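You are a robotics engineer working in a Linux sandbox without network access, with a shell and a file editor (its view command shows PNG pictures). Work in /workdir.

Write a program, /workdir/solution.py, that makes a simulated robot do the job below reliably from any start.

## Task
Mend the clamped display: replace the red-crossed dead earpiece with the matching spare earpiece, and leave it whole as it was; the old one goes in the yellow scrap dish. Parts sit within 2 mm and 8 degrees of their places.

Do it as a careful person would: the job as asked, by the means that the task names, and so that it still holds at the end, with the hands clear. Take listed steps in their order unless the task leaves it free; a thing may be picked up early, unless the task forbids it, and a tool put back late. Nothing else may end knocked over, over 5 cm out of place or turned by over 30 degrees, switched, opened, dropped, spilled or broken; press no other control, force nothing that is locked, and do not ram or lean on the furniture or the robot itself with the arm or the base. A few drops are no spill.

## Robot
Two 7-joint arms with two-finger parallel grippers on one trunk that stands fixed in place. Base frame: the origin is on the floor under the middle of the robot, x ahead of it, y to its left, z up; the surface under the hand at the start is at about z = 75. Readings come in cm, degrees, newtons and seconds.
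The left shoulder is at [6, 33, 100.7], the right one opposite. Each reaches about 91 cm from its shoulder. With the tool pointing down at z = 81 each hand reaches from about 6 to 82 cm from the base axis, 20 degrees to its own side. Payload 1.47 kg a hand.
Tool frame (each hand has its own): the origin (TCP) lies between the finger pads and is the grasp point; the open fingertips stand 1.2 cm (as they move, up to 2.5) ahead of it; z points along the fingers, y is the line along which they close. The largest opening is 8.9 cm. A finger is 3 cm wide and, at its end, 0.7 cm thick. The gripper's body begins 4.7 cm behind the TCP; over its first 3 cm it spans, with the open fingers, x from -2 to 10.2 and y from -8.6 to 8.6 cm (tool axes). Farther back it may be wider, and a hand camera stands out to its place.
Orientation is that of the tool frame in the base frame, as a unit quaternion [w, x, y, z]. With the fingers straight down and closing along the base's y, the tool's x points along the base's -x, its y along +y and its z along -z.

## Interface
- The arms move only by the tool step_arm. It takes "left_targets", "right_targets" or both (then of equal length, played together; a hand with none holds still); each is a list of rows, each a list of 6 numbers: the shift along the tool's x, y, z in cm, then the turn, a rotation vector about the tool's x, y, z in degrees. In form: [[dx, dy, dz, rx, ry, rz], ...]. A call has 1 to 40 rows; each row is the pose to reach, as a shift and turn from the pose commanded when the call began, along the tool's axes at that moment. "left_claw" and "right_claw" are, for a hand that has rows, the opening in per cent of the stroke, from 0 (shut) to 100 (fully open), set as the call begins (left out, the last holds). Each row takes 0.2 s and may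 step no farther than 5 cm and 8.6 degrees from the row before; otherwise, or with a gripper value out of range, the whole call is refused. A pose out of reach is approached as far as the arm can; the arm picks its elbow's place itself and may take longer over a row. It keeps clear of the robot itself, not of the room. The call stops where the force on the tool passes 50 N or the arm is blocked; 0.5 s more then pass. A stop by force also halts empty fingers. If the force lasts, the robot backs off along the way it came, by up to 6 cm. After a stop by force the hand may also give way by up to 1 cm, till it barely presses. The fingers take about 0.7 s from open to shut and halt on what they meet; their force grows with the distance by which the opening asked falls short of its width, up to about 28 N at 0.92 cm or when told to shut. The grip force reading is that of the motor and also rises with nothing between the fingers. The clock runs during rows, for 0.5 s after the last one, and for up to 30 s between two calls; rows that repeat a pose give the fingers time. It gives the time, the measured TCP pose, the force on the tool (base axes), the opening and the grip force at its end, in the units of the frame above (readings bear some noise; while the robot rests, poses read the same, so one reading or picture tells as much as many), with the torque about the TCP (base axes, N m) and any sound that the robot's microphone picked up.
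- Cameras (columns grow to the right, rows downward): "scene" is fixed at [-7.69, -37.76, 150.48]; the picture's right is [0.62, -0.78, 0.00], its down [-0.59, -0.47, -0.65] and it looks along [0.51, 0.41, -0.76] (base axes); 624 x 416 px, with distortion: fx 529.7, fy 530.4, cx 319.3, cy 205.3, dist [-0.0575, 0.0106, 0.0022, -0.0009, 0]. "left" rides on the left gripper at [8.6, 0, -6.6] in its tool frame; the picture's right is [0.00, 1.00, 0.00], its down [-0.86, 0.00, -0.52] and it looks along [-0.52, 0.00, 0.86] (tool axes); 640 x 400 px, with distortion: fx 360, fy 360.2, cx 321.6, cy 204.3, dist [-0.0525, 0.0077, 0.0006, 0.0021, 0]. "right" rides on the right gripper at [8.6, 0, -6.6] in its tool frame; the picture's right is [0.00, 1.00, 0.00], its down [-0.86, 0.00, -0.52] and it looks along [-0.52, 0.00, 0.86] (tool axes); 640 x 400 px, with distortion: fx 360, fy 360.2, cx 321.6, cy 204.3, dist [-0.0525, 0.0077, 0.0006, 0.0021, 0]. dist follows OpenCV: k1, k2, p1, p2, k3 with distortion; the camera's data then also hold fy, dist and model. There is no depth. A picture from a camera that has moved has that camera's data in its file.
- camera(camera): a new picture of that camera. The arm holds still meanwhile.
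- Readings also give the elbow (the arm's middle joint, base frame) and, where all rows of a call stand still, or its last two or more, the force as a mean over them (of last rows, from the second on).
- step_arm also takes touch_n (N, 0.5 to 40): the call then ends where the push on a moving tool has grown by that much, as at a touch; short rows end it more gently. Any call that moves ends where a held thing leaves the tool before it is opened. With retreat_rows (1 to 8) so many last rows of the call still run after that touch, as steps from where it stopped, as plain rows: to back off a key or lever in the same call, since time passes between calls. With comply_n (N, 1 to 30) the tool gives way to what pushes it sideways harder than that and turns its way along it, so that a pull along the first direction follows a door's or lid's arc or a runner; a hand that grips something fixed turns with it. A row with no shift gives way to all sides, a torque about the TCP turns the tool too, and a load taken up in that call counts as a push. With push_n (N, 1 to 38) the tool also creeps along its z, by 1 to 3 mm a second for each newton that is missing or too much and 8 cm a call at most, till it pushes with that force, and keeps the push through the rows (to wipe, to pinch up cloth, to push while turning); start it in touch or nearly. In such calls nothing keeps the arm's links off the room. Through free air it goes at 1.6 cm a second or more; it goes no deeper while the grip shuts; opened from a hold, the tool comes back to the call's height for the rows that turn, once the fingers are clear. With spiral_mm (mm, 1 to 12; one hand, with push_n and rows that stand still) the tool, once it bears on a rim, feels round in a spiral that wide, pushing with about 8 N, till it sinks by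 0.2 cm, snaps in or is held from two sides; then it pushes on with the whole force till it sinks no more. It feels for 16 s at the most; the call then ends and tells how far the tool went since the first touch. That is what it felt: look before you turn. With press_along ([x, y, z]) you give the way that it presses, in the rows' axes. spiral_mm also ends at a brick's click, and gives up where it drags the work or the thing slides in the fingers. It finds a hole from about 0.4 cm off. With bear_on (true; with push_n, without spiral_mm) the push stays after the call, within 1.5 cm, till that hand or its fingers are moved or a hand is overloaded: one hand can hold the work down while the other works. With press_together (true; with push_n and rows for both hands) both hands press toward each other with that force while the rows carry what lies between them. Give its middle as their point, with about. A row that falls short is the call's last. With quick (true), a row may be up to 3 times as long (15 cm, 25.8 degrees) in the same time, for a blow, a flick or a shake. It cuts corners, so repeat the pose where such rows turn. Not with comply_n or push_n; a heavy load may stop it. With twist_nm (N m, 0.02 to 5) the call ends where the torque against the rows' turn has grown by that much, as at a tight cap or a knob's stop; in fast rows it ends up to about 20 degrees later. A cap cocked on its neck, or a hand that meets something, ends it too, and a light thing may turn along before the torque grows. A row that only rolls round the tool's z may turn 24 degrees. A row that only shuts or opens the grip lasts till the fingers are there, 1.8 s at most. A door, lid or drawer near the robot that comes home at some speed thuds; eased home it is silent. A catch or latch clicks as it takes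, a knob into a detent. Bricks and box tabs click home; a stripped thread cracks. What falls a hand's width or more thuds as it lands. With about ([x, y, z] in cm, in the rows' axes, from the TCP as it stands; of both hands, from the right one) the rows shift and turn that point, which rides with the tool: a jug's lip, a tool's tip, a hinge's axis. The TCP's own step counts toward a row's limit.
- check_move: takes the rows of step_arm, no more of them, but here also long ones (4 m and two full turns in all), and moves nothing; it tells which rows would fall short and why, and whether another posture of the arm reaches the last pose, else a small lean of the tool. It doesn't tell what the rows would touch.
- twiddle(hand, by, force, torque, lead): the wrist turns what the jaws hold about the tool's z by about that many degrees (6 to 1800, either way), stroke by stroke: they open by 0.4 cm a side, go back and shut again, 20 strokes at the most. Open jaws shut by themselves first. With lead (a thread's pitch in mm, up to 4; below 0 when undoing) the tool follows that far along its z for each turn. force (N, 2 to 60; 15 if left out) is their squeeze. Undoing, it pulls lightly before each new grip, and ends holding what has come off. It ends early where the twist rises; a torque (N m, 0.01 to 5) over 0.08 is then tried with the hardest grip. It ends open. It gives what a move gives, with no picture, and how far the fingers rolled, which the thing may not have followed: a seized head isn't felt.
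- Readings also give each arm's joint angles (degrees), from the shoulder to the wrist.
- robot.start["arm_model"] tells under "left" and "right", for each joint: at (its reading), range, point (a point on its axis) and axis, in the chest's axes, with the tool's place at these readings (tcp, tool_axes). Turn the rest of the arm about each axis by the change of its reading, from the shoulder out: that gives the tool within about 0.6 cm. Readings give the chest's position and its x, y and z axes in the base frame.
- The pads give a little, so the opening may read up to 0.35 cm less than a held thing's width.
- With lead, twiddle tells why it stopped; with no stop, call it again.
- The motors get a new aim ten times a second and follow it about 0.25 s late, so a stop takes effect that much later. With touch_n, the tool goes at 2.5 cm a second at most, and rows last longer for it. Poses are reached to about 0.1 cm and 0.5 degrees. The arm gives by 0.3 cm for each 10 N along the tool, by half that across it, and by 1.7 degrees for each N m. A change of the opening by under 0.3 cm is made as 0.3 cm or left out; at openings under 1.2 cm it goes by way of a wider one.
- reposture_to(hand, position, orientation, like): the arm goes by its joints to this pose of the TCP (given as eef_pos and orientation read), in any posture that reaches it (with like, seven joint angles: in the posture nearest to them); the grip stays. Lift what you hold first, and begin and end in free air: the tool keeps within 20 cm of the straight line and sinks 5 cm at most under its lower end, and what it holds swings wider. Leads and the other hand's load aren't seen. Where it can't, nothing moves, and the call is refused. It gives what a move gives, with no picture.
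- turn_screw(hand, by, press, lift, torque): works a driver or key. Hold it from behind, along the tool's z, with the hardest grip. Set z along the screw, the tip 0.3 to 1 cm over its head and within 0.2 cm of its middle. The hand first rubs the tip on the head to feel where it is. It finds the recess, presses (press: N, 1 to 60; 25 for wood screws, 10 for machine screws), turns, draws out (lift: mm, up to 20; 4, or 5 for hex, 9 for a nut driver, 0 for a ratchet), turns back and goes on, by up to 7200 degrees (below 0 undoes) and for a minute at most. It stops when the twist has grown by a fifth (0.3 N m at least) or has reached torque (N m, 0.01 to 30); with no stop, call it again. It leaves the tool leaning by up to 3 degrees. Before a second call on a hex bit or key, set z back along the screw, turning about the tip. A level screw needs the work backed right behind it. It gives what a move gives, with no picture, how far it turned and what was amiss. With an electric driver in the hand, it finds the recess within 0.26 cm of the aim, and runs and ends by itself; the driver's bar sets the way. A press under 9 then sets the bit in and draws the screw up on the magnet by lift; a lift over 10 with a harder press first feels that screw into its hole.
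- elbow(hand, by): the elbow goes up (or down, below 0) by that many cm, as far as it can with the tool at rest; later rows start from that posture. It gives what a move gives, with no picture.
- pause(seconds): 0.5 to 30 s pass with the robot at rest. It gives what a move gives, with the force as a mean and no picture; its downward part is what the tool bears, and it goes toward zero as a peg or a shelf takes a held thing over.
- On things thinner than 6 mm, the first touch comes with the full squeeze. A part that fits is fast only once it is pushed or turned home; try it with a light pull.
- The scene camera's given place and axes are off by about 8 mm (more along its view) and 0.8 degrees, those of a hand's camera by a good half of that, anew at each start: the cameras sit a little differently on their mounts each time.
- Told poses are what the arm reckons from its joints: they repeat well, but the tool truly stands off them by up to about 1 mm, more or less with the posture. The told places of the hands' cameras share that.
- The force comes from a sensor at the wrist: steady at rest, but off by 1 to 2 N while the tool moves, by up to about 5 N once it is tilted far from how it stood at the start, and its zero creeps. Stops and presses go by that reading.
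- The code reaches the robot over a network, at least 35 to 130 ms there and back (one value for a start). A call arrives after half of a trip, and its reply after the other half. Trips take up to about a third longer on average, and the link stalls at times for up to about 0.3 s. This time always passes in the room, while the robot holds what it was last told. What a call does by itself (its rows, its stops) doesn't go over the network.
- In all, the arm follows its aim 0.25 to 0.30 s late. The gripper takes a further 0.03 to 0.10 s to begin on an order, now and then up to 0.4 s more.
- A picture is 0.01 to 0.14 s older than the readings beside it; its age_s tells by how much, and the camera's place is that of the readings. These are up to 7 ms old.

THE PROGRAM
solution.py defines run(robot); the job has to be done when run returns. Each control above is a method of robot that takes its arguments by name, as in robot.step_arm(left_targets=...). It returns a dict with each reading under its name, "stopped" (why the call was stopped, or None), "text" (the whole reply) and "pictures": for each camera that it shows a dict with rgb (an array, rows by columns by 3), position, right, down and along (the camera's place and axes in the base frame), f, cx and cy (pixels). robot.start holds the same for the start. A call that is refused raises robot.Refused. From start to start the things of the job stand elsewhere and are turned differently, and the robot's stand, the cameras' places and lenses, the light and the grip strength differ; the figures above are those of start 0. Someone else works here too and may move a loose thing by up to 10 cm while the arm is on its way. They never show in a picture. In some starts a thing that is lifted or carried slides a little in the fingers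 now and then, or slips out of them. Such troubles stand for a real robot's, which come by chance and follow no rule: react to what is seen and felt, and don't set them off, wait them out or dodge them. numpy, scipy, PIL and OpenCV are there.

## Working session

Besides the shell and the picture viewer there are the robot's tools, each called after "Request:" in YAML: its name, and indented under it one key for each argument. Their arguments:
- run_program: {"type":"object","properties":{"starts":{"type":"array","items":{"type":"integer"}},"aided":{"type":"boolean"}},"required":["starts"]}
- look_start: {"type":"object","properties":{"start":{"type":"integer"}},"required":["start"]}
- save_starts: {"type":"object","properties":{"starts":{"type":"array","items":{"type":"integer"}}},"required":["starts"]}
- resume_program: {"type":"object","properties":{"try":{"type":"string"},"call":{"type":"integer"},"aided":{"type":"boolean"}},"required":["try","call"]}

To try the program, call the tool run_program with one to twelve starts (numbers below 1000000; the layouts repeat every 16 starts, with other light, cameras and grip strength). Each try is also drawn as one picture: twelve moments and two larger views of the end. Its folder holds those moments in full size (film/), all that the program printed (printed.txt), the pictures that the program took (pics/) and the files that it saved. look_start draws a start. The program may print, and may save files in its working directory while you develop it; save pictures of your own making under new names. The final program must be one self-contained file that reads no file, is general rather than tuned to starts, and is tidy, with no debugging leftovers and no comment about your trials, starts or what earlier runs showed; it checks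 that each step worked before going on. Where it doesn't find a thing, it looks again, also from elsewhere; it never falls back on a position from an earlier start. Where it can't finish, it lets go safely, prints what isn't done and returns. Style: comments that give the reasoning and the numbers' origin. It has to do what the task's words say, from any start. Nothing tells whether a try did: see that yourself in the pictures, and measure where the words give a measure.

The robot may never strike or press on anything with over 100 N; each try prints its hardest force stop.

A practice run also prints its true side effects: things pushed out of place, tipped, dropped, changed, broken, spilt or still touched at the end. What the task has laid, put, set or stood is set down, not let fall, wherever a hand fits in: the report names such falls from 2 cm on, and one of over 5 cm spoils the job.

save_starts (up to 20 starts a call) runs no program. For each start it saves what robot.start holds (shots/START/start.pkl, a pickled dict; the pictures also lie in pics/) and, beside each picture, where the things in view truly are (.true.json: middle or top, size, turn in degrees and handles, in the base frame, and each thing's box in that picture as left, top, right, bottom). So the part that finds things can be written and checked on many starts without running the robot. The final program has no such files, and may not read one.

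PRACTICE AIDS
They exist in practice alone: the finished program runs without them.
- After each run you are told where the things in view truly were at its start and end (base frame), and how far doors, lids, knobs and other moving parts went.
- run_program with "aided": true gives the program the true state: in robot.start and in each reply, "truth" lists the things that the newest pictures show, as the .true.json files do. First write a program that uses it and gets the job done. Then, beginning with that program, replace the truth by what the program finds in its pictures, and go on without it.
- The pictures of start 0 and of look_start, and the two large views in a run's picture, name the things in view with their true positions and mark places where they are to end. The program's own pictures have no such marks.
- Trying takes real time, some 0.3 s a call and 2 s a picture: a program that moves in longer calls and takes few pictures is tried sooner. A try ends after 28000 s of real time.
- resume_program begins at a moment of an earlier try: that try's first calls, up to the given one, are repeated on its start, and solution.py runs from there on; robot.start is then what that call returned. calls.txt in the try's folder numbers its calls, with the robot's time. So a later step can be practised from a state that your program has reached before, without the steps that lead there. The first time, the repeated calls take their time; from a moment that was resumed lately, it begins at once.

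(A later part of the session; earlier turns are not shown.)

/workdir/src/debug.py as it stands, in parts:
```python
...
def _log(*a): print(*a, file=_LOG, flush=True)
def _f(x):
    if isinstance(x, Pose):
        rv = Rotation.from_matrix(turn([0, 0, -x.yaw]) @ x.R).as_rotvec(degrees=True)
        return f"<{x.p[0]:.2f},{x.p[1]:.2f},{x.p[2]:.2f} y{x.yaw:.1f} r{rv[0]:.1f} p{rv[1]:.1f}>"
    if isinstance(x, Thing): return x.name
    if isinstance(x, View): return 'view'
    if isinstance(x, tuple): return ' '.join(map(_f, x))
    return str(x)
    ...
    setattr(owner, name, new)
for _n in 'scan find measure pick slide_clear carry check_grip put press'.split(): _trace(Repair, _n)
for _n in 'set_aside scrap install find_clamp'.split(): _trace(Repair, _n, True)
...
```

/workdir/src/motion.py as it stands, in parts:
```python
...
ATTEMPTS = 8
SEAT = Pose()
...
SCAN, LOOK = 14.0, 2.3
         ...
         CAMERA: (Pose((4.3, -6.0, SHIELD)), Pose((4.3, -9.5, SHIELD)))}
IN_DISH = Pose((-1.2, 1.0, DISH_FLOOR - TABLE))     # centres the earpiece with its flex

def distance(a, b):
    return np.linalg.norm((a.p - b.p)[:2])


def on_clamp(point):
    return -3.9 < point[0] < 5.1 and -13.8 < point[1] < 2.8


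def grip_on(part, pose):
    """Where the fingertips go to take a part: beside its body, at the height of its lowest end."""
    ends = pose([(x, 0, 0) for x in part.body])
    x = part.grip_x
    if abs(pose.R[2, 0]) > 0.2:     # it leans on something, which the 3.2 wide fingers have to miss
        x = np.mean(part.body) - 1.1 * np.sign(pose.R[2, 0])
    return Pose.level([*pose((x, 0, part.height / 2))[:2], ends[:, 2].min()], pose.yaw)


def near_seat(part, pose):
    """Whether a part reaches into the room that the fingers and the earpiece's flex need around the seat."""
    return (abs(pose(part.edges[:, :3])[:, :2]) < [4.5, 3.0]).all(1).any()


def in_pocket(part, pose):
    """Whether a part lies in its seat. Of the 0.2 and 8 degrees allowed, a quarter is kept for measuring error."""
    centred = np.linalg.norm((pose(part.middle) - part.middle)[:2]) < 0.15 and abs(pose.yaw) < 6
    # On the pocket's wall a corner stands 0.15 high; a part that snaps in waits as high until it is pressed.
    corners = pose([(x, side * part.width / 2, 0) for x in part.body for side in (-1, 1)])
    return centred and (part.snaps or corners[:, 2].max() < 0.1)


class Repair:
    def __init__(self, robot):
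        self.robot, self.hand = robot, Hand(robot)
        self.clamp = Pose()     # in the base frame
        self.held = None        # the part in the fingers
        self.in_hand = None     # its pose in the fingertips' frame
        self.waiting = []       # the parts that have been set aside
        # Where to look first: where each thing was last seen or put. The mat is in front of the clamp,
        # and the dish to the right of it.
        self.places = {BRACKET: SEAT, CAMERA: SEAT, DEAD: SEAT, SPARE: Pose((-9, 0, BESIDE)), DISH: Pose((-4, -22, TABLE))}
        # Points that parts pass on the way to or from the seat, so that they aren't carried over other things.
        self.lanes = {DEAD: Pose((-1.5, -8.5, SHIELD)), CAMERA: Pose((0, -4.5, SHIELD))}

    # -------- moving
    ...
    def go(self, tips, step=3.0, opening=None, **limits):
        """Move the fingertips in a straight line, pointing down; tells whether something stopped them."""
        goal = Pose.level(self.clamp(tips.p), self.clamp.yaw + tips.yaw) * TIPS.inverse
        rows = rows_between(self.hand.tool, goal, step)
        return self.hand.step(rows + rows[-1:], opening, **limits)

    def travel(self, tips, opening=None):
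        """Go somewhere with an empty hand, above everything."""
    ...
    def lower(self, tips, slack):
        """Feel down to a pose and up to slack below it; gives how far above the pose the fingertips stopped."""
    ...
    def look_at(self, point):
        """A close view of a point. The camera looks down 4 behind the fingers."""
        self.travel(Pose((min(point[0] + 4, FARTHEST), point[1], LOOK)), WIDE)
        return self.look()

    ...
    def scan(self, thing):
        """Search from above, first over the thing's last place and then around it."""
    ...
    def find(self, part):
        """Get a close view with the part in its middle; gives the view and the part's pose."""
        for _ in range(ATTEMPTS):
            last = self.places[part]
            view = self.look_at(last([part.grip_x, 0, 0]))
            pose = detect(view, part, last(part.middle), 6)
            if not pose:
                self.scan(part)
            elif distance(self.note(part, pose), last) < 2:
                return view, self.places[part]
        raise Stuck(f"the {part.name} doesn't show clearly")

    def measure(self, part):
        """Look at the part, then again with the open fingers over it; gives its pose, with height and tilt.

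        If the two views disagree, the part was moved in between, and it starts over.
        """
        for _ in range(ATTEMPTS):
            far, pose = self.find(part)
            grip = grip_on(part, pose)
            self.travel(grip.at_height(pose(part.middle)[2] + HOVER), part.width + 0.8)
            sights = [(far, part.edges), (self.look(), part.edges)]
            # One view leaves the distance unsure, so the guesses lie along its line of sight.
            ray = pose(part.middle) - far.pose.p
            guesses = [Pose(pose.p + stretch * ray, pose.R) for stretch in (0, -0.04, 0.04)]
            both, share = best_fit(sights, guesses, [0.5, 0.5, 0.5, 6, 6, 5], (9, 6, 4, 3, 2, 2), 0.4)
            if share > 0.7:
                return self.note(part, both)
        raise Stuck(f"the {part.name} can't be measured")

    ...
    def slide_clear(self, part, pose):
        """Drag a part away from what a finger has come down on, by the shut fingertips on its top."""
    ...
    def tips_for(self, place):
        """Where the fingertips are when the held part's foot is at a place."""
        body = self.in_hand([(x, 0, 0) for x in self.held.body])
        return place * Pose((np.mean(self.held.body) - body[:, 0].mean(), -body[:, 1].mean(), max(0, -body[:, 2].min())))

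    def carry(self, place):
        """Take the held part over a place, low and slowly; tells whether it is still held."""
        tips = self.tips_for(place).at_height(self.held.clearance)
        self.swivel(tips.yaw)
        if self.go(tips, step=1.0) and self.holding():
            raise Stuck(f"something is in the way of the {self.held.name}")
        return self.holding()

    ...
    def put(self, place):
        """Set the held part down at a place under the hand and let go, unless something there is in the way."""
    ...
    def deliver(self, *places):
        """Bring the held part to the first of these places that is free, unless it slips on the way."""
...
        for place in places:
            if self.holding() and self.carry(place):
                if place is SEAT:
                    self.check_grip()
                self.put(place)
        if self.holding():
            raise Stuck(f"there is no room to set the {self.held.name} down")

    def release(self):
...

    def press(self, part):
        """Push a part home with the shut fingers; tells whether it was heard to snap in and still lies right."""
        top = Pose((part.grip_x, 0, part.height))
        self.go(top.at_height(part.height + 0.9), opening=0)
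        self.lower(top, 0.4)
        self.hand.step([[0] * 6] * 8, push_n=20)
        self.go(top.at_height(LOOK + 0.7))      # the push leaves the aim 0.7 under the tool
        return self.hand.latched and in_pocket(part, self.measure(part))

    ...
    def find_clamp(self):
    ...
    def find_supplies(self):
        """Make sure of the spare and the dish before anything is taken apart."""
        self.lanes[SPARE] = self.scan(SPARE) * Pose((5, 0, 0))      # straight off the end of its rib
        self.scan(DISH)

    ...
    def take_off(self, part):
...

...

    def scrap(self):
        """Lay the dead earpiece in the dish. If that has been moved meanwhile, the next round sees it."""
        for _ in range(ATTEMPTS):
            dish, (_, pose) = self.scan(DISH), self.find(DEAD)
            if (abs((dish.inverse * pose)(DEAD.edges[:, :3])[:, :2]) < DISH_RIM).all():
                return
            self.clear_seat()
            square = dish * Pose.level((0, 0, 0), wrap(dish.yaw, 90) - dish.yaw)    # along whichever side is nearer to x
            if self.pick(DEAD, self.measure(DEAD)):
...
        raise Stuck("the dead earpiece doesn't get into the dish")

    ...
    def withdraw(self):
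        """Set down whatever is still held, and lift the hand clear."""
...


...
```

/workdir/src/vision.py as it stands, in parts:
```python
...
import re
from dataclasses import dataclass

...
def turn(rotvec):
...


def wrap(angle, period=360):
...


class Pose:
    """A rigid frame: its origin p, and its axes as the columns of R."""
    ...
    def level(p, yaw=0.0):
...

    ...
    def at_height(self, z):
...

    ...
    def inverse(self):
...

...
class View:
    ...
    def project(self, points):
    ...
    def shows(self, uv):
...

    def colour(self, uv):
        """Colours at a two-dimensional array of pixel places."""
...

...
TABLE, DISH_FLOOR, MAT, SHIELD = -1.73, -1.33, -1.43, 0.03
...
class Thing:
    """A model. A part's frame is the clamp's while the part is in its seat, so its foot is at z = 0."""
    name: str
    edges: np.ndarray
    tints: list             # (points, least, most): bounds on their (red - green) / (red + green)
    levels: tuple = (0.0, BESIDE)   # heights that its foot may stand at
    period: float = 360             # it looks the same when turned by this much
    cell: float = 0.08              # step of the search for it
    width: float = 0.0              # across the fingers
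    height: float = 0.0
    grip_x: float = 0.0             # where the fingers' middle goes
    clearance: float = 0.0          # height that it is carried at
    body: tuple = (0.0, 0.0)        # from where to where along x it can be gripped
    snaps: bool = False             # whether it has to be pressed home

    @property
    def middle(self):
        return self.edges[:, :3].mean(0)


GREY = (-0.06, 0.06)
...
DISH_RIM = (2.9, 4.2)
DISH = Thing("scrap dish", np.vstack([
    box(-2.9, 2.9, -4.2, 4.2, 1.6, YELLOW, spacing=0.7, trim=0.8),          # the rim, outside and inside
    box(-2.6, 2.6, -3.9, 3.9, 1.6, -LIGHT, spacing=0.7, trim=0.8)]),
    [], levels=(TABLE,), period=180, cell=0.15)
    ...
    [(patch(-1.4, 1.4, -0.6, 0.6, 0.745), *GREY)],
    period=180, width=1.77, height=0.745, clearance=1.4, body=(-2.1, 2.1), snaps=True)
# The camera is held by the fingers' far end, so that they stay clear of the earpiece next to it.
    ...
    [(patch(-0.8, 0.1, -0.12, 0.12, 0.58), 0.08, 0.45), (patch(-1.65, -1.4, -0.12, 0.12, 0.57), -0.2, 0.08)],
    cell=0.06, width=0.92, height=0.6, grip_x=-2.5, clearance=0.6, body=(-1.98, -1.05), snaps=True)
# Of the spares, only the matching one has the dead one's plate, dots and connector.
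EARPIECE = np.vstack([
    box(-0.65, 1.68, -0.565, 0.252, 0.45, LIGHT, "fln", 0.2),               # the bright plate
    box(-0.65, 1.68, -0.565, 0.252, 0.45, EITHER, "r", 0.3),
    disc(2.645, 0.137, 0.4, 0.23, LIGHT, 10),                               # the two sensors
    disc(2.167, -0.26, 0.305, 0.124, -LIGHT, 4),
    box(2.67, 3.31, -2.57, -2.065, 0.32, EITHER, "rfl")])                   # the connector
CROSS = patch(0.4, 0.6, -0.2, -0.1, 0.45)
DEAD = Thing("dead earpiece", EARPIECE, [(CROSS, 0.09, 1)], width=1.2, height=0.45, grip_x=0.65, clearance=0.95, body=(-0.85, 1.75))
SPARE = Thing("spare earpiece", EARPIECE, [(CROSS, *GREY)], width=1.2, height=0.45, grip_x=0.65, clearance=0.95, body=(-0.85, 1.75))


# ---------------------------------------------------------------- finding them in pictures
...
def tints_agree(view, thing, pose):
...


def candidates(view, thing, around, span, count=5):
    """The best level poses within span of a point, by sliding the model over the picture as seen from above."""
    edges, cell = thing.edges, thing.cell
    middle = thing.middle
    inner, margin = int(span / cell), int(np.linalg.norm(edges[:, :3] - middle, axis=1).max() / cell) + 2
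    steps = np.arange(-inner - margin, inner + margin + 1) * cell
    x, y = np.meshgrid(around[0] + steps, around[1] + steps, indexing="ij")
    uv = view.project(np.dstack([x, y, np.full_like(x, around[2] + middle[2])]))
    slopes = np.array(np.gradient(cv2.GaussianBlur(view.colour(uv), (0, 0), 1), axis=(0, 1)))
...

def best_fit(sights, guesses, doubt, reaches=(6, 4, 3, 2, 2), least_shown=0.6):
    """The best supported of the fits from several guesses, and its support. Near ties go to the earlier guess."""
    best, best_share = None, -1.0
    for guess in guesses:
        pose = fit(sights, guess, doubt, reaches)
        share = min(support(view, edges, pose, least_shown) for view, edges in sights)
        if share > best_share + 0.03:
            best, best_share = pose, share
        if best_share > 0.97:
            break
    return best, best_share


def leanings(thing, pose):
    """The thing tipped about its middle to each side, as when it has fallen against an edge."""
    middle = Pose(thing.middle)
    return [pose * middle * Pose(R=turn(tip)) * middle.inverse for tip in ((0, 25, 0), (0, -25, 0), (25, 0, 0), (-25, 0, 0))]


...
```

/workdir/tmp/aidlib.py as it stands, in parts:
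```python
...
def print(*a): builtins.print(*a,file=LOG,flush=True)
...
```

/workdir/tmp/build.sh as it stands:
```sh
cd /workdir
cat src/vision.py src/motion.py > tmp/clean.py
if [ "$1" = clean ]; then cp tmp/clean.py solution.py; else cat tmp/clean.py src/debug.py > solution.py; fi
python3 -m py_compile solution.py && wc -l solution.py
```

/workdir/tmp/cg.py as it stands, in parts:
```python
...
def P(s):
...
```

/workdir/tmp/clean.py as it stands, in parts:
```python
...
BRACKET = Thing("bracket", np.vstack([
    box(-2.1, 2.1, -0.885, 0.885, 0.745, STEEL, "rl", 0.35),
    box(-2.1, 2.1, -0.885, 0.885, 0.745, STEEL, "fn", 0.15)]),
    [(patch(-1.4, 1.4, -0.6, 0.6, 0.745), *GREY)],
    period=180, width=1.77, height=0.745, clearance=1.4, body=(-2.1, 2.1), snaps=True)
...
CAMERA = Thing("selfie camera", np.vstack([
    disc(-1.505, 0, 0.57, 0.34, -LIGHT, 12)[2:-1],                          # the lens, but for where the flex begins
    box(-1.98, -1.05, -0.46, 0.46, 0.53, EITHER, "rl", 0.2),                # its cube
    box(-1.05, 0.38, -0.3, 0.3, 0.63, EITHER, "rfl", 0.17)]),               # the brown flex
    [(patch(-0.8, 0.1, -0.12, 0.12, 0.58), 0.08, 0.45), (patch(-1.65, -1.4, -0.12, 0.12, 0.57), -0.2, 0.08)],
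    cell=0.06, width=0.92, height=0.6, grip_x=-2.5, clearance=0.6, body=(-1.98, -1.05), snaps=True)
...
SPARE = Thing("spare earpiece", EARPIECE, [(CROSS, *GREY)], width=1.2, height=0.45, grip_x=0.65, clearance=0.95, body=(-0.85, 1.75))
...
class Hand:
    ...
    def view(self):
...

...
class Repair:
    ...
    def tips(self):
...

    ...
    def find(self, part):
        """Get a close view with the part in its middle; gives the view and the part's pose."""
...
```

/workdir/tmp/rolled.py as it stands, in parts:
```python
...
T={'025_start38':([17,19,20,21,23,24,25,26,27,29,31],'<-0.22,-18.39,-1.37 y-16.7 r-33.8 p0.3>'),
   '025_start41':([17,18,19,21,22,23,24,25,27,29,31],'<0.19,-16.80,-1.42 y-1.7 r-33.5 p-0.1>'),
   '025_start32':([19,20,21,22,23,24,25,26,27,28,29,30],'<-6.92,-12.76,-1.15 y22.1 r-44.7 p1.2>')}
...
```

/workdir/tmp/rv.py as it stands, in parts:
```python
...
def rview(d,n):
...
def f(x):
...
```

```bash
cd /workdir && python3 - <<'E'
p='src/vision.py'; s=open(p).read()
def rep(a,b):
    global s
    assert s.count(a)==1,(s.count(a),a)
    s=s.replace(a,b)
i=s.index('def candidates('); j=s.index('def best_fit(')
s=s[:i]+'''def candidates(view, thing, around, span, lean=(0, 0, 0), count=5):
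    """The best poses within span of a point, by sliding the model over the picture as seen from above.

    The model is tipped by the rotation vector lean.
    """
    edges, middle, cell = thing.edges, thing.middle, thing.cell
    centre = np.add(around, [0, 0, middle[2]])
    ray = centre - view.pose.p
    flatten = np.c_[np.eye(2), -ray[:2] / ray[2]]       # along the line of sight, onto the level of the centre
    inner, margin = int(span / cell), int(np.linalg.norm(flatten, 2) * np.linalg.norm(edges[:, :3] - middle, axis=1).max() / cell) + 2
    steps = np.arange(-inner - margin, inner + margin + 1) * cell
    x, y = np.meshgrid(centre[0] + steps, centre[1] + steps, indexing="ij")
    uv = view.project(np.dstack([x, y, np.full_like(x, centre[2])]))
    slopes = np.array(np.gradient(cv2.GaussianBlur(view.colour(uv), (0, 0), 1), axis=(0, 1)))
    # Only a slope's direction counts, so light and shade don't matter; the 2 keeps grain from counting.
    slopes *= (view.shows(uv) / (np.sqrt((slopes ** 2).sum(0).mean(2)) + 2))[..., None]
    answers, size = {}, 2 * inner + 1
    best, best_yaw = np.zeros((size, size), np.float32), np.zeros((size, size))
    for yaw in np.arange(-thing.period / 2, thing.period / 2, 6):
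        to_plane, total = flatten @ turn([0, 0, yaw]) @ turn(lean), np.zeros_like(best)
        for edge in edges:
            i, j = margin + np.round(to_plane @ (edge[:3] - middle) / cell).astype(int)
            heading = round(np.degrees(np.arctan2(*(to_plane @ edge[3:6])[::-1])) / 22.5) % 16
            key = (heading, *edge[6:])
            if key not in answers:
                rise = np.tensordot(turn([0, 0, 22.5 * heading])[:2, 1], slopes, 1)
                strength = np.sqrt((rise ** 2).mean(2))
                answer = np.clip(2 * rise @ edge[6:], -strength, strength) if edge[6:].any() else strength
                answers[key] = answer.astype(np.float32)
            total += answers[key][i:i + size, j:j + size]
        best_yaw[total > best] = yaw
        best = np.maximum(best, total)
    peaks = np.argwhere((best > 0) & (best == cv2.dilate(best, np.ones((9, 9), np.uint8))))
    for i, j in peaks[np.argsort(-best[tuple(peaks.T)])[:count]]:
        yield Pose.level([x[margin + i, 0], y[0, margin + j], centre[2]], best_yaw[i, j]) * Pose(R=turn(lean)) * Pose(-middle)


'''+s[j:]
i=s.index('def leanings(')
s=s[:i]+'''# A part that has fallen may be propped on a rim or an edge, by its flex or by an end.
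LEANS = ((35, 0, 0), (-35, 0, 0), (0, 28, 0), (0, -28, 0))


def detect(view, thing, around, span, least=0.8):
    """The thing's pose if the picture shows it within span of a point (x, y), else None.

    It has to have the least share of its edges: mostly, true finds have over 0.9 and lookalikes under 0.75.
    """
    def search(lift, lean, doubt):
        guesses = [guess for level in thing.levels for guess in candidates(view, thing, [*around[:2], level + lift], span, lean)]
        fits = [best_fit([(view, thing.edges)], [guess], doubt) for guess in guesses]
        return [(pose, share) for pose, share in fits if tints_agree(view, thing, pose)]

    finds = search(0, (0, 0, 0), [0.5, 0.5, 0.4, 2, 2, 10])
    if thing.width and all(share < 0.9 for _, share in finds):
        for lean in LEANS:      # these fits are freer, so they are trusted less
            finds += [(pose, share - 0.05) for pose, share in search(0.2, lean, [0.7, 0.7, 0.6, 15, 15, 10])]
    pose, share = max(finds, key=lambda find: find[1], default=(None, 0))
    return pose if share > least else None
'''
open(p,'w').write(s)
E
bash tmp/build.sh >/dev/null; cat > tmp/rolled2.py <<'E'
import sys; sys.path.insert(0,'/workdir/tmp')
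from rolled import *
S=[]; _b=clean.best_fit
def b(*a,**k):
    r=_b(*a,**k); S.append(r); return r
clean.best_fit=b
def one(a):
    d,n,t=a; v=rview('runs/'+d,n); S.clear(); t0=time.process_time()
    if v.opening<5: return ''
    p=detect(v,DEAD,t(DEAD.middle)+[.5,-1,0] if v.pose.p[2]<15 else v.tips.p,6 if v.pose.p[2]<15 else 15)
    return f"{d[-2:]} {n} h{v.pose.p[2]:.0f} {f(p)} {np.sort([s for _,s in S])[::-1][:3]} {time.process_time()-t0:.0f}s"
from multiprocessing import Pool
J=[(d,n,P(t)) for d,(ns,t) in T.items() for n in ns]+[('025_start32',17,P('<-4.85,-13.26,-1.11 y24.6 r-17.3 p-35.7>'))]
print('\n'.join(x for x in Pool(8).map(one,J) if x))
E
nproc; OMP_NUM_THREADS=1 OPENBLAS_NUM_THREADS=1 python3 tmp/rolled2.py
```

```text
2
38 17 h12 <-0.31,-18.39,-1.18 y-16.7 r-34.0 p1.8> [0.94 0.66 0.66] 3s
38 19 h12 <-0.25,-18.37,-1.22 y-16.0 r-33.7 p1.7> [0.9  0.72 0.66] 3s
38 20 h24 <-0.36,-18.42,-1.09 y-16.1 r-33.9 p1.7> [0.94 0.92 0.72] 9s
38 21 h12 <-0.30,-18.42,-1.21 y-16.1 r-33.7 p1.6> [0.88 0.68 0.68] 3s
38 23 h12 <-0.28,-18.41,-1.20 y-14.1 r-34.0 p1.7> [0.9  0.68 0.66] 3s
38 24 h24 <-0.28,-18.43,-1.15 y-13.8 r-33.9 p1.2> [0.96 0.92 0.82] 9s
38 25 h12 <-0.26,-18.39,-1.21 y-14.0 r-33.5 p1.9> [0.86 0.72 0.7 ] 3s
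38 26 h24 <-0.37,-18.41,-0.98 y-13.7 r-33.3 p2.5> [0.92 0.92 0.84] 9s
38 27 h12 <-0.29,-18.42,-1.21 y-14.0 r-33.6 p1.8> [0.92 0.64 0.64] 3s
38 29 h12 None [0.84 0.7  0.66] 3s
38 31 h12 <-0.29,-18.42,-1.18 y-14.0 r-33.9 p2.1> [0.86 0.76 0.72] 3s
41 17 h12 <0.17,-16.82,-1.35 y-2.0 r-34.2 p1.2> [0.88 0.62 0.6 ] 3s
41 18 h24 <0.01,-16.89,-0.95 y-1.5 r-35.0 p1.9> [0.94 0.94 0.74] 9s
41 19 h12 <0.14,-16.80,-1.28 y-1.8 r-33.6 p1.0> [0.96 0.65 0.62] 3s
41 21 h12 <0.22,-16.89,-1.29 y-1.7 r-34.0 p0.8> [0.96 0.6  0.58] 3s
41 22 h24 <0.11,-16.96,-1.01 y-1.0 r-33.6 p2.2> [0.98 0.98 0.78] 9s
41 23 h12 <0.20,-16.90,-1.16 y-1.4 r-34.2 p1.1> [0.94 0.64 0.6 ] 3s
41 24 h24 <0.11,-16.99,-0.97 y-1.5 r-34.9 p1.5> [1.   1.   0.78] 9s
41 25 h12 <0.20,-16.88,-1.18 y-1.5 r-33.8 p0.8> [0.94 0.62 0.6 ] 3s
41 27 h12 <0.20,-16.99,-1.16 y-1.6 r-33.6 p1.3> [0.98 0.7  0.64] 3s
41 29 h12 <0.21,-17.03,-1.23 y-1.7 r-33.7 p1.5> [0.92 0.7  0.58] 3s
41 31 h24 <-0.19,-17.09,-0.66 y-0.9 r-34.1 p2.3> [0.94 0.94 0.9 ] 9s
32 19 h12 <-6.87,-12.77,-1.17 y22.0 r-44.6 p1.2> [0.94 0.64 0.6 ] 3s
32 20 h24 None [1. 1. 1.] 9s
32 21 h24 <-7.21,-12.81,-0.70 y22.0 r-45.3 p2.0> [1. 1. 1.] 10s
32 22 h24 None [0.7 0.7 0.7] 10s
32 23 h24 <-7.02,-12.60,-0.94 y20.9 r-45.0 p2.1> [0.96 0.96 0.96] 9s
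32 24 h12 <-6.90,-12.77,-1.17 y22.1 r-44.6 p0.8> [0.96 0.68 0.66] 3s
32 25 h24 <-6.96,-12.79,-0.98 y22.1 r-44.5 p1.7> [1. 1. 1.] 10s
32 26 h24 <-7.26,-12.80,-0.63 y22.3 r-44.5 p2.1> [1. 1. 1.] 11s
32 27 h12 <-6.89,-12.77,-1.16 y22.1 r-44.6 p1.1> [0.96 0.62 0.6 ] 3s
32 28 h24 None [1. 1. 1.] 9s
32 29 h24 <-7.21,-12.80,-0.72 y22.1 r-45.1 p1.6> [1. 1. 1.] 9s
32 30 h12 <-6.91,-12.77,-1.15 y22.1 r-44.8 p1.1> [0.96 0.64 0.58] 3s
32 17 h12 <-4.86,-13.27,-1.11 y24.5 r-18.4 p-35.2> [1.   1.   0.72] 3s
```

```bash
cd /workdir && cat > tmp/neg.py <<'E'
import sys; sys.path.insert(0,'/workdir/tmp')
from cg import *
import clean, random
S=[]; _b=clean.best_fit
def b(s,g,doubt,*a,**k):
    r=_b(s,g,doubt,*a,**k); S.append((r,doubt[3]>5)); return r
clean.best_fit=b
def one(a):
    d,n,k=a; part=[BRACKET,CAMERA,DEAD,SPARE][k]; v=rview(d,n); S.clear()
    if v.opening<5: return None
    far=v.pose.p[2]>18
    p=detect(v,part,v.tips.p-[0 if far else 4,0,0],15 if far else 6)
    t=[(s,q) for (q,s),l in S if l and q.tilt>10 and tints_agree(v,part,q)]
    m=max(t,key=lambda x:x[0],default=(0,None))
    return d[-2:],n,part.name[:5],far,round(m[0],2),f(m[1]),f(p)
from multiprocessing import Pool
random.seed(1)
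J=[(d,random.randint(5,len(glob.glob(d+'/v*.pkl'))),k) for d in sorted(glob.glob('runs/018*')) for k in range(4) for _ in range(6)]
R=[x for x in Pool(2).map(one,J,1) if x]
print(len(R))
for x in sorted(R,key=lambda x:-x[4])[:22]: print(*x)
E
OMP_NUM_THREADS=1 OPENBLAS_NUM_THREADS=1 timeout 560 python3 tmp/neg.py
```

```text
178
40 5 selfi True 0.87 <6.13,3.75,0.14 y97.1 r42.4 p1.1> <6.13,3.75,0.14 y97.1 r42.4 p1.1>
37 19 brack False 0.85 <-9.00,6.19,-3.28 y-10.5 r-16.2 p-10.4> <-9.00,6.19,-3.28 y-10.5 r-16.2 p-10.4>
39 13 spare True 0.8 <12.59,-26.84,0.66 y86.3 r45.4 p1.5> None
32 21 brack True 0.79 <7.34,-5.83,0.58 y13.3 r13.1 p26.3> None
33 19 brack False 0.79 <-10.25,2.22,-3.93 y6.2 r-41.1 p-15.5> <-11.37,8.40,-3.01 y3.4 r-10.3 p-4.3>
40 7 selfi False 0.79 <2.84,-4.04,0.46 y78.0 r21.9 p14.4> None
42 13 brack True 0.79 <-6.86,-15.21,0.19 y-81.8 r-26.6 p29.1> None
42 22 brack False 0.79 <-5.50,-20.02,-1.96 y27.0 r42.0 p-7.9> None
42 26 selfi False 0.79 <3.97,-5.39,0.92 y9.0 r5.9 p-12.5> <4.28,-6.01,-0.09 y1.7 r0.1 p-0.5>
42 26 selfi False 0.79 <3.97,-5.39,0.92 y9.0 r5.9 p-12.5> <4.28,-6.01,-0.09 y1.7 r0.1 p-0.5>
42 26 selfi False 0.79 <3.97,-5.39,0.92 y9.0 r5.9 p-12.5> <4.28,-6.01,-0.09 y1.7 r0.1 p-0.5>
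43 12 brack False 0.79 <7.50,-5.82,0.03 y82.5 r34.3 p2.0> None
40 17 spare True 0.78 <0.95,-18.86,-0.95 y1.6 r10.2 p27.3> None
40 34 selfi False 0.77 <3.19,-4.26,0.04 y90.9 r21.5 p-2.1> None
40 15 selfi False 0.77 <6.47,1.13,0.03 y-91.2 r-42.7 p-0.4> <4.36,-6.01,-0.09 y1.2 r0.2 p-1.0>
32 13 brack True 0.76 <8.34,-13.10,0.46 y-2.6 r-5.5 p33.1> None
36 37 selfi False 0.74 <3.01,-5.20,0.32 y91.9 r22.9 p-3.4> None
36 28 dead  False 0.74 <-0.22,0.10,0.37 y-0.2 r12.4 p4.1> None
39 39 selfi False 0.74 <3.17,-4.31,0.07 y78.8 r21.5 p13.4> None
41 10 spare False 0.74 <0.57,0.03,0.28 y-0.4 r3.7 p21.7> None
43 5 dead  True 0.74 <4.12,-1.99,-1.32 y111.5 r-3.5 p-19.5> None
43 13 brack True 0.73 <-11.41,-13.80,0.79 y8.8 r15.9 p34.4> None
```

```bash
cd /workdir && python3 - <<'E'
def edit(p,pairs):
    s=open(p).read()
    for a,b in pairs:
        assert s.count(a)==1,(s.count(a),a)
        s=s.replace(a,b)
    open(p,'w').write(s)
edit('src/vision.py',[
('''        return [(pose, share) for pose, share in fits if tints_agree(view, thing, pose)]
''','''        # A smaller lookalike fits as if it were farther away, under the table.
        return [(pose, share) for pose, share in fits if pose.p[2] > min(thing.levels) - 1 and tints_agree(view, thing, pose)]
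'''),
('''    grip_x: float = 0.0             # where the fingers' middle goes
''','''    grips: tuple = (0.0,)           # where along x the fingers' middle goes; the later ones if there is no room
'''),
('period=180, width=1.77, height=0.745, clearance','period=180, width=1.77, height=0.745, grips=(0, -2.2, 2.2), clearance'),
('grip_x=-2.5','grips=(-2.5,)'),
('''DEAD = Thing("dead earpiece", EARPIECE, [(CROSS, 0.09, 1)], width=1.2, height=0.45, grip_x=0.65, clearance=0.95, body=(-0.85, 1.75))
SPARE = Thing("spare earpiece", EARPIECE, [(CROSS, *GREY)], width=1.2, height=0.45, grip_x=0.65, clearance=0.95, body=(-0.85, 1.75))
''','''DEAD = Thing("dead earpiece", EARPIECE, [(CROSS, 0.09, 1)],
             width=1.2, height=0.45, grips=(0.65, -1.4, 1.9), clearance=0.95, body=(-0.85, 1.75))
SPARE = replace(DEAD, name="spare earpiece", tints=[(CROSS, *GREY)])
'''),
('from dataclasses import dataclass','from dataclasses import dataclass, replace'),
])
edit('src/motion.py',[
('''def grip_on(part, pose):
    """Where the fingertips go to take a part: beside its body, at the height of its lowest end."""
    ends = pose([(x, 0, 0) for x in part.body])
    x = part.grip_x
    if abs(pose.R[2, 0]) > 0.2:     # it leans on something, which the 3.2 wide fingers have to miss
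        x = np.mean(part.body) - 1.1 * np.sign(pose.R[2, 0])
    return Pose.level([*pose((x, 0, part.height / 2))[:2], ends[:, 2].min()], pose.yaw)
''','''def corner_heights(part, pose):
    return pose([(x, side * part.width / 2, 0) for x in part.body for side in (-1, 1)])[:, 2]


def grip_on(part, pose, choice=0):
    """Where the fingertips go to take a part: beside its body, at the height of its lowest corner."""
    x, y, _ = pose((part.grips[choice], 0, part.height / 2))
    return Pose.level((x, y, corner_heights(part, pose).min()), pose.yaw)
'''),
('''    corners = pose([(x, side * part.width / 2, 0) for x in part.body for side in (-1, 1)])
    return centred and (part.snaps or corners[:, 2].max() < 0.1)
''','''    return centred and (part.snaps or corner_heights(part, pose).max() < 0.1)
'''),
('''        for _ in range(ATTEMPTS):
            last = self.places[part]
            view = self.look_at(last([part.grip_x, 0, 0]))
''','''        for aside in np.resize((0, 2, -2), ATTEMPTS):       # glare and cover change with the viewpoint
            last = self.places[part]
            view = self.look_at(last([part.grips[0], aside, 0]))
'''),
('''        grip = grip_on(part, pose)
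        on_rib = not on_clamp(grip.p) and grip.p[2] > MAT + 0.35
        self.go(grip.at_height(self.tips.p[2]))
        if self.lower(grip, 0.0 if on_rib else 0.5) > part.height / 2:
            self.slide_clear(part, pose)
            return False
''','''        for choice, x in enumerate(part.grips):
            grip = grip_on(part, pose, choice)
            on_rib = not on_clamp(grip.p) and grip.p[2] > MAT + 0.35
            if choice:
                self.travel(grip.at_height(LOOK))
            self.go(grip.at_height(self.tips.p[2]))
            self.lower(grip, 0.0 if on_rib else 0.5)
            between = np.clip([x - 1.6, x + 1.6], *part.body).mean()      # the fingers are 3.2 wide
            if self.tips.p[2] < pose((between, 0, part.height / 2))[2]:
                break
        else:
            self.slide_clear(part, pose)
            return False
'''),
('top = Pose((part.grip_x, 0, part.height))','top = Pose((part.grips[0], 0, part.height))'),
('''        self.lanes = {DEAD: Pose((-1.5, -8.5, SHIELD)), CAMERA: Pose((0, -4.5, SHIELD))}
''','''        self.lanes = {DEAD: [ON_SHIELD, Pose((-1.5, -15.5, 0))], CAMERA: [Pose((0, -4.5, 0))]}
'''),
('''IN_DISH = ''','''ON_SHIELD = Pose((-1.5, -5.0, SHIELD))
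IN_DISH = '''),
('''        if self.held in self.lanes and near_seat(self.held, self.tips * self.in_hand) != (places[0] is SEAT):
            self.carry(self.lanes[self.held])
''','''        if near_seat(self.held, self.tips * self.in_hand) != (places[0] is SEAT):
            for point in self.lanes.get(self.held, []):
                if not self.carry(point):
                    return
'''),
('self.lanes[SPARE] = self.scan(SPARE) * Pose((5, 0, 0)) ','self.lanes[SPARE] = [self.scan(SPARE) * Pose((5, 0, 0))] '),
('''        for _ in range(ATTEMPTS):
            dish, (_, pose) = self.scan(DISH), self.find(DEAD)
''','''        nudged = False
        for _ in range(ATTEMPTS):
            dish = self.scan(DISH)
            spot = dish.inverse(self.places[DEAD](DEAD.middle))[:2]
            if not nudged and -1.5 < max(abs(spot) - DISH_RIM) < 4:     # it has slipped close to the rim
                dish, nudged = self.nudge_dish(spot), True
            _, pose = self.find(DEAD)
'''),
('self.deliver(square * IN_DISH, self.lanes[DEAD])','self.deliver(square * IN_DISH, ON_SHIELD)'),
('''    def scrap(self):
''','''    def nudge_dish(self, spot):
        """Make room for the fingers: push the dish 3 away from a spot (in its frame), from inside; gives its new pose."""
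        axis = np.argmax(abs(spot) - DISH_RIM)
        to_wall = DISH_RIM[axis] - 0.3 - (1.6, 0.9)[axis]       # less the wall and half of the shut fingers
        middle = self.places[DISH] * Pose((0, 0, DISH_FLOOR - TABLE + 0.6))
        self.travel(middle, opening=0)
        self.go(middle * Pose(-np.sign(spot[axis]) * (to_wall + 3) * np.eye(3)[axis]), step=0.5, touch_n=5)
        return self.scan(DISH)

    def scrap(self):
'''),
])
E
sed -i "s/'scan find measure pick slide_clear/'nudge_dish scan find measure pick slide_clear/" src/debug.py
cat > src/h_dead.py <<'E'


def run(robot):
    job = Repair(robot); rng = np.random.default_rng(int(robot.start['pictures']['right']['rgb'].sum()) + SEED)
    job.find_clamp(); job.find_supplies(); job.take_off(BRACKET); job.take_off(CAMERA)
    home = job.places[DISH]; print('dish', _f(home))
    deliver, pick = job.deliver, job.pick
    class Held(Exception): pass
    def caught(*a): raise Held
    def told(part, pose):
        ok = pick(part, pose); print('  ', _f(pose), 'ok x%.1f' % -job.in_hand.p[0] if ok else 'no', end=''); return ok
    job.deliver = caught; job.pick = told
    try:
        for n in range(ROUNDS + 1):
            try:
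                job.scrap(); print('  in dish', end='')
                if not (pick(DEAD, job.measure(DEAD)) or pick(DEAD, job.measure(DEAD))): break
            except Held: pass
            print()
            if n == ROUNDS: break
            if not (job.carry(Pose((-1.5, -9, 0)))): continue
            job.put(Pose((-1.5, -9, 0)))
            dish = job.scan(DISH); back = home.p - dish.p; back[2] = 0
            if np.linalg.norm(back) > 1:
                d = dish.inverse(home.p)[:2]; axis = np.argmax(abs(d)); mid = dish * Pose((0, 0, 1.0))
                job.travel(mid, opening=0)
                job.go(mid * Pose((np.sign(d[axis]) * (DISH_RIM[axis] - .3 - (1.6, .9)[axis]) + d[axis]) * np.eye(3)[axis]), step=0.5, touch_n=5)
                dish = job.scan(DISH)
            if not pick(DEAD, job.measure(DEAD)): continue
            place = dish * Pose.level((0, 0, 0), wrap(dish.yaw, 90) - dish.yaw) * IN_DISH
            way = [job.tips] + [job.tips_for(x).at_height(DEAD.clearance) for x in (job.lanes[DEAD][-1], place)]
            L = [distance(way[0], way[1]), distance(way[1], way[2])]
            s = rng.uniform(3.5, sum(L) - 1.5)
            def at(s):
                i = int(s > L[0]); k = (s - i * L[0]) / L[i]; a, b = way[i:i + 2]
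                return Pose.level(a.p + k * (b.p - a.p), a.yaw + k * wrap(b.yaw - a.yaw))
            if s > L[0]: job.go(way[1], step=1.0)
            job.go(at(s), step=1.0)
            _log('    INJECT left the tool', _f(job.tips)); print('drop %.1f %.1f' % tuple(job.tips.p[:2]), end='')
            job.go(at(s + 1), step=1.0, opening=DEAD.width + 0.5)
            job.release()
    except Stuck as e: print(e)
    job.withdraw()
E
bash tmp/build.sh && (echo "SEED=0; ROUNDS=6"; cat src/h_dead.py) >> solution.py; python3 -m pyflakes solution.py 2>/dev/null | head; grep -n grip_x solution.py
```

```text
901 solution.py
```

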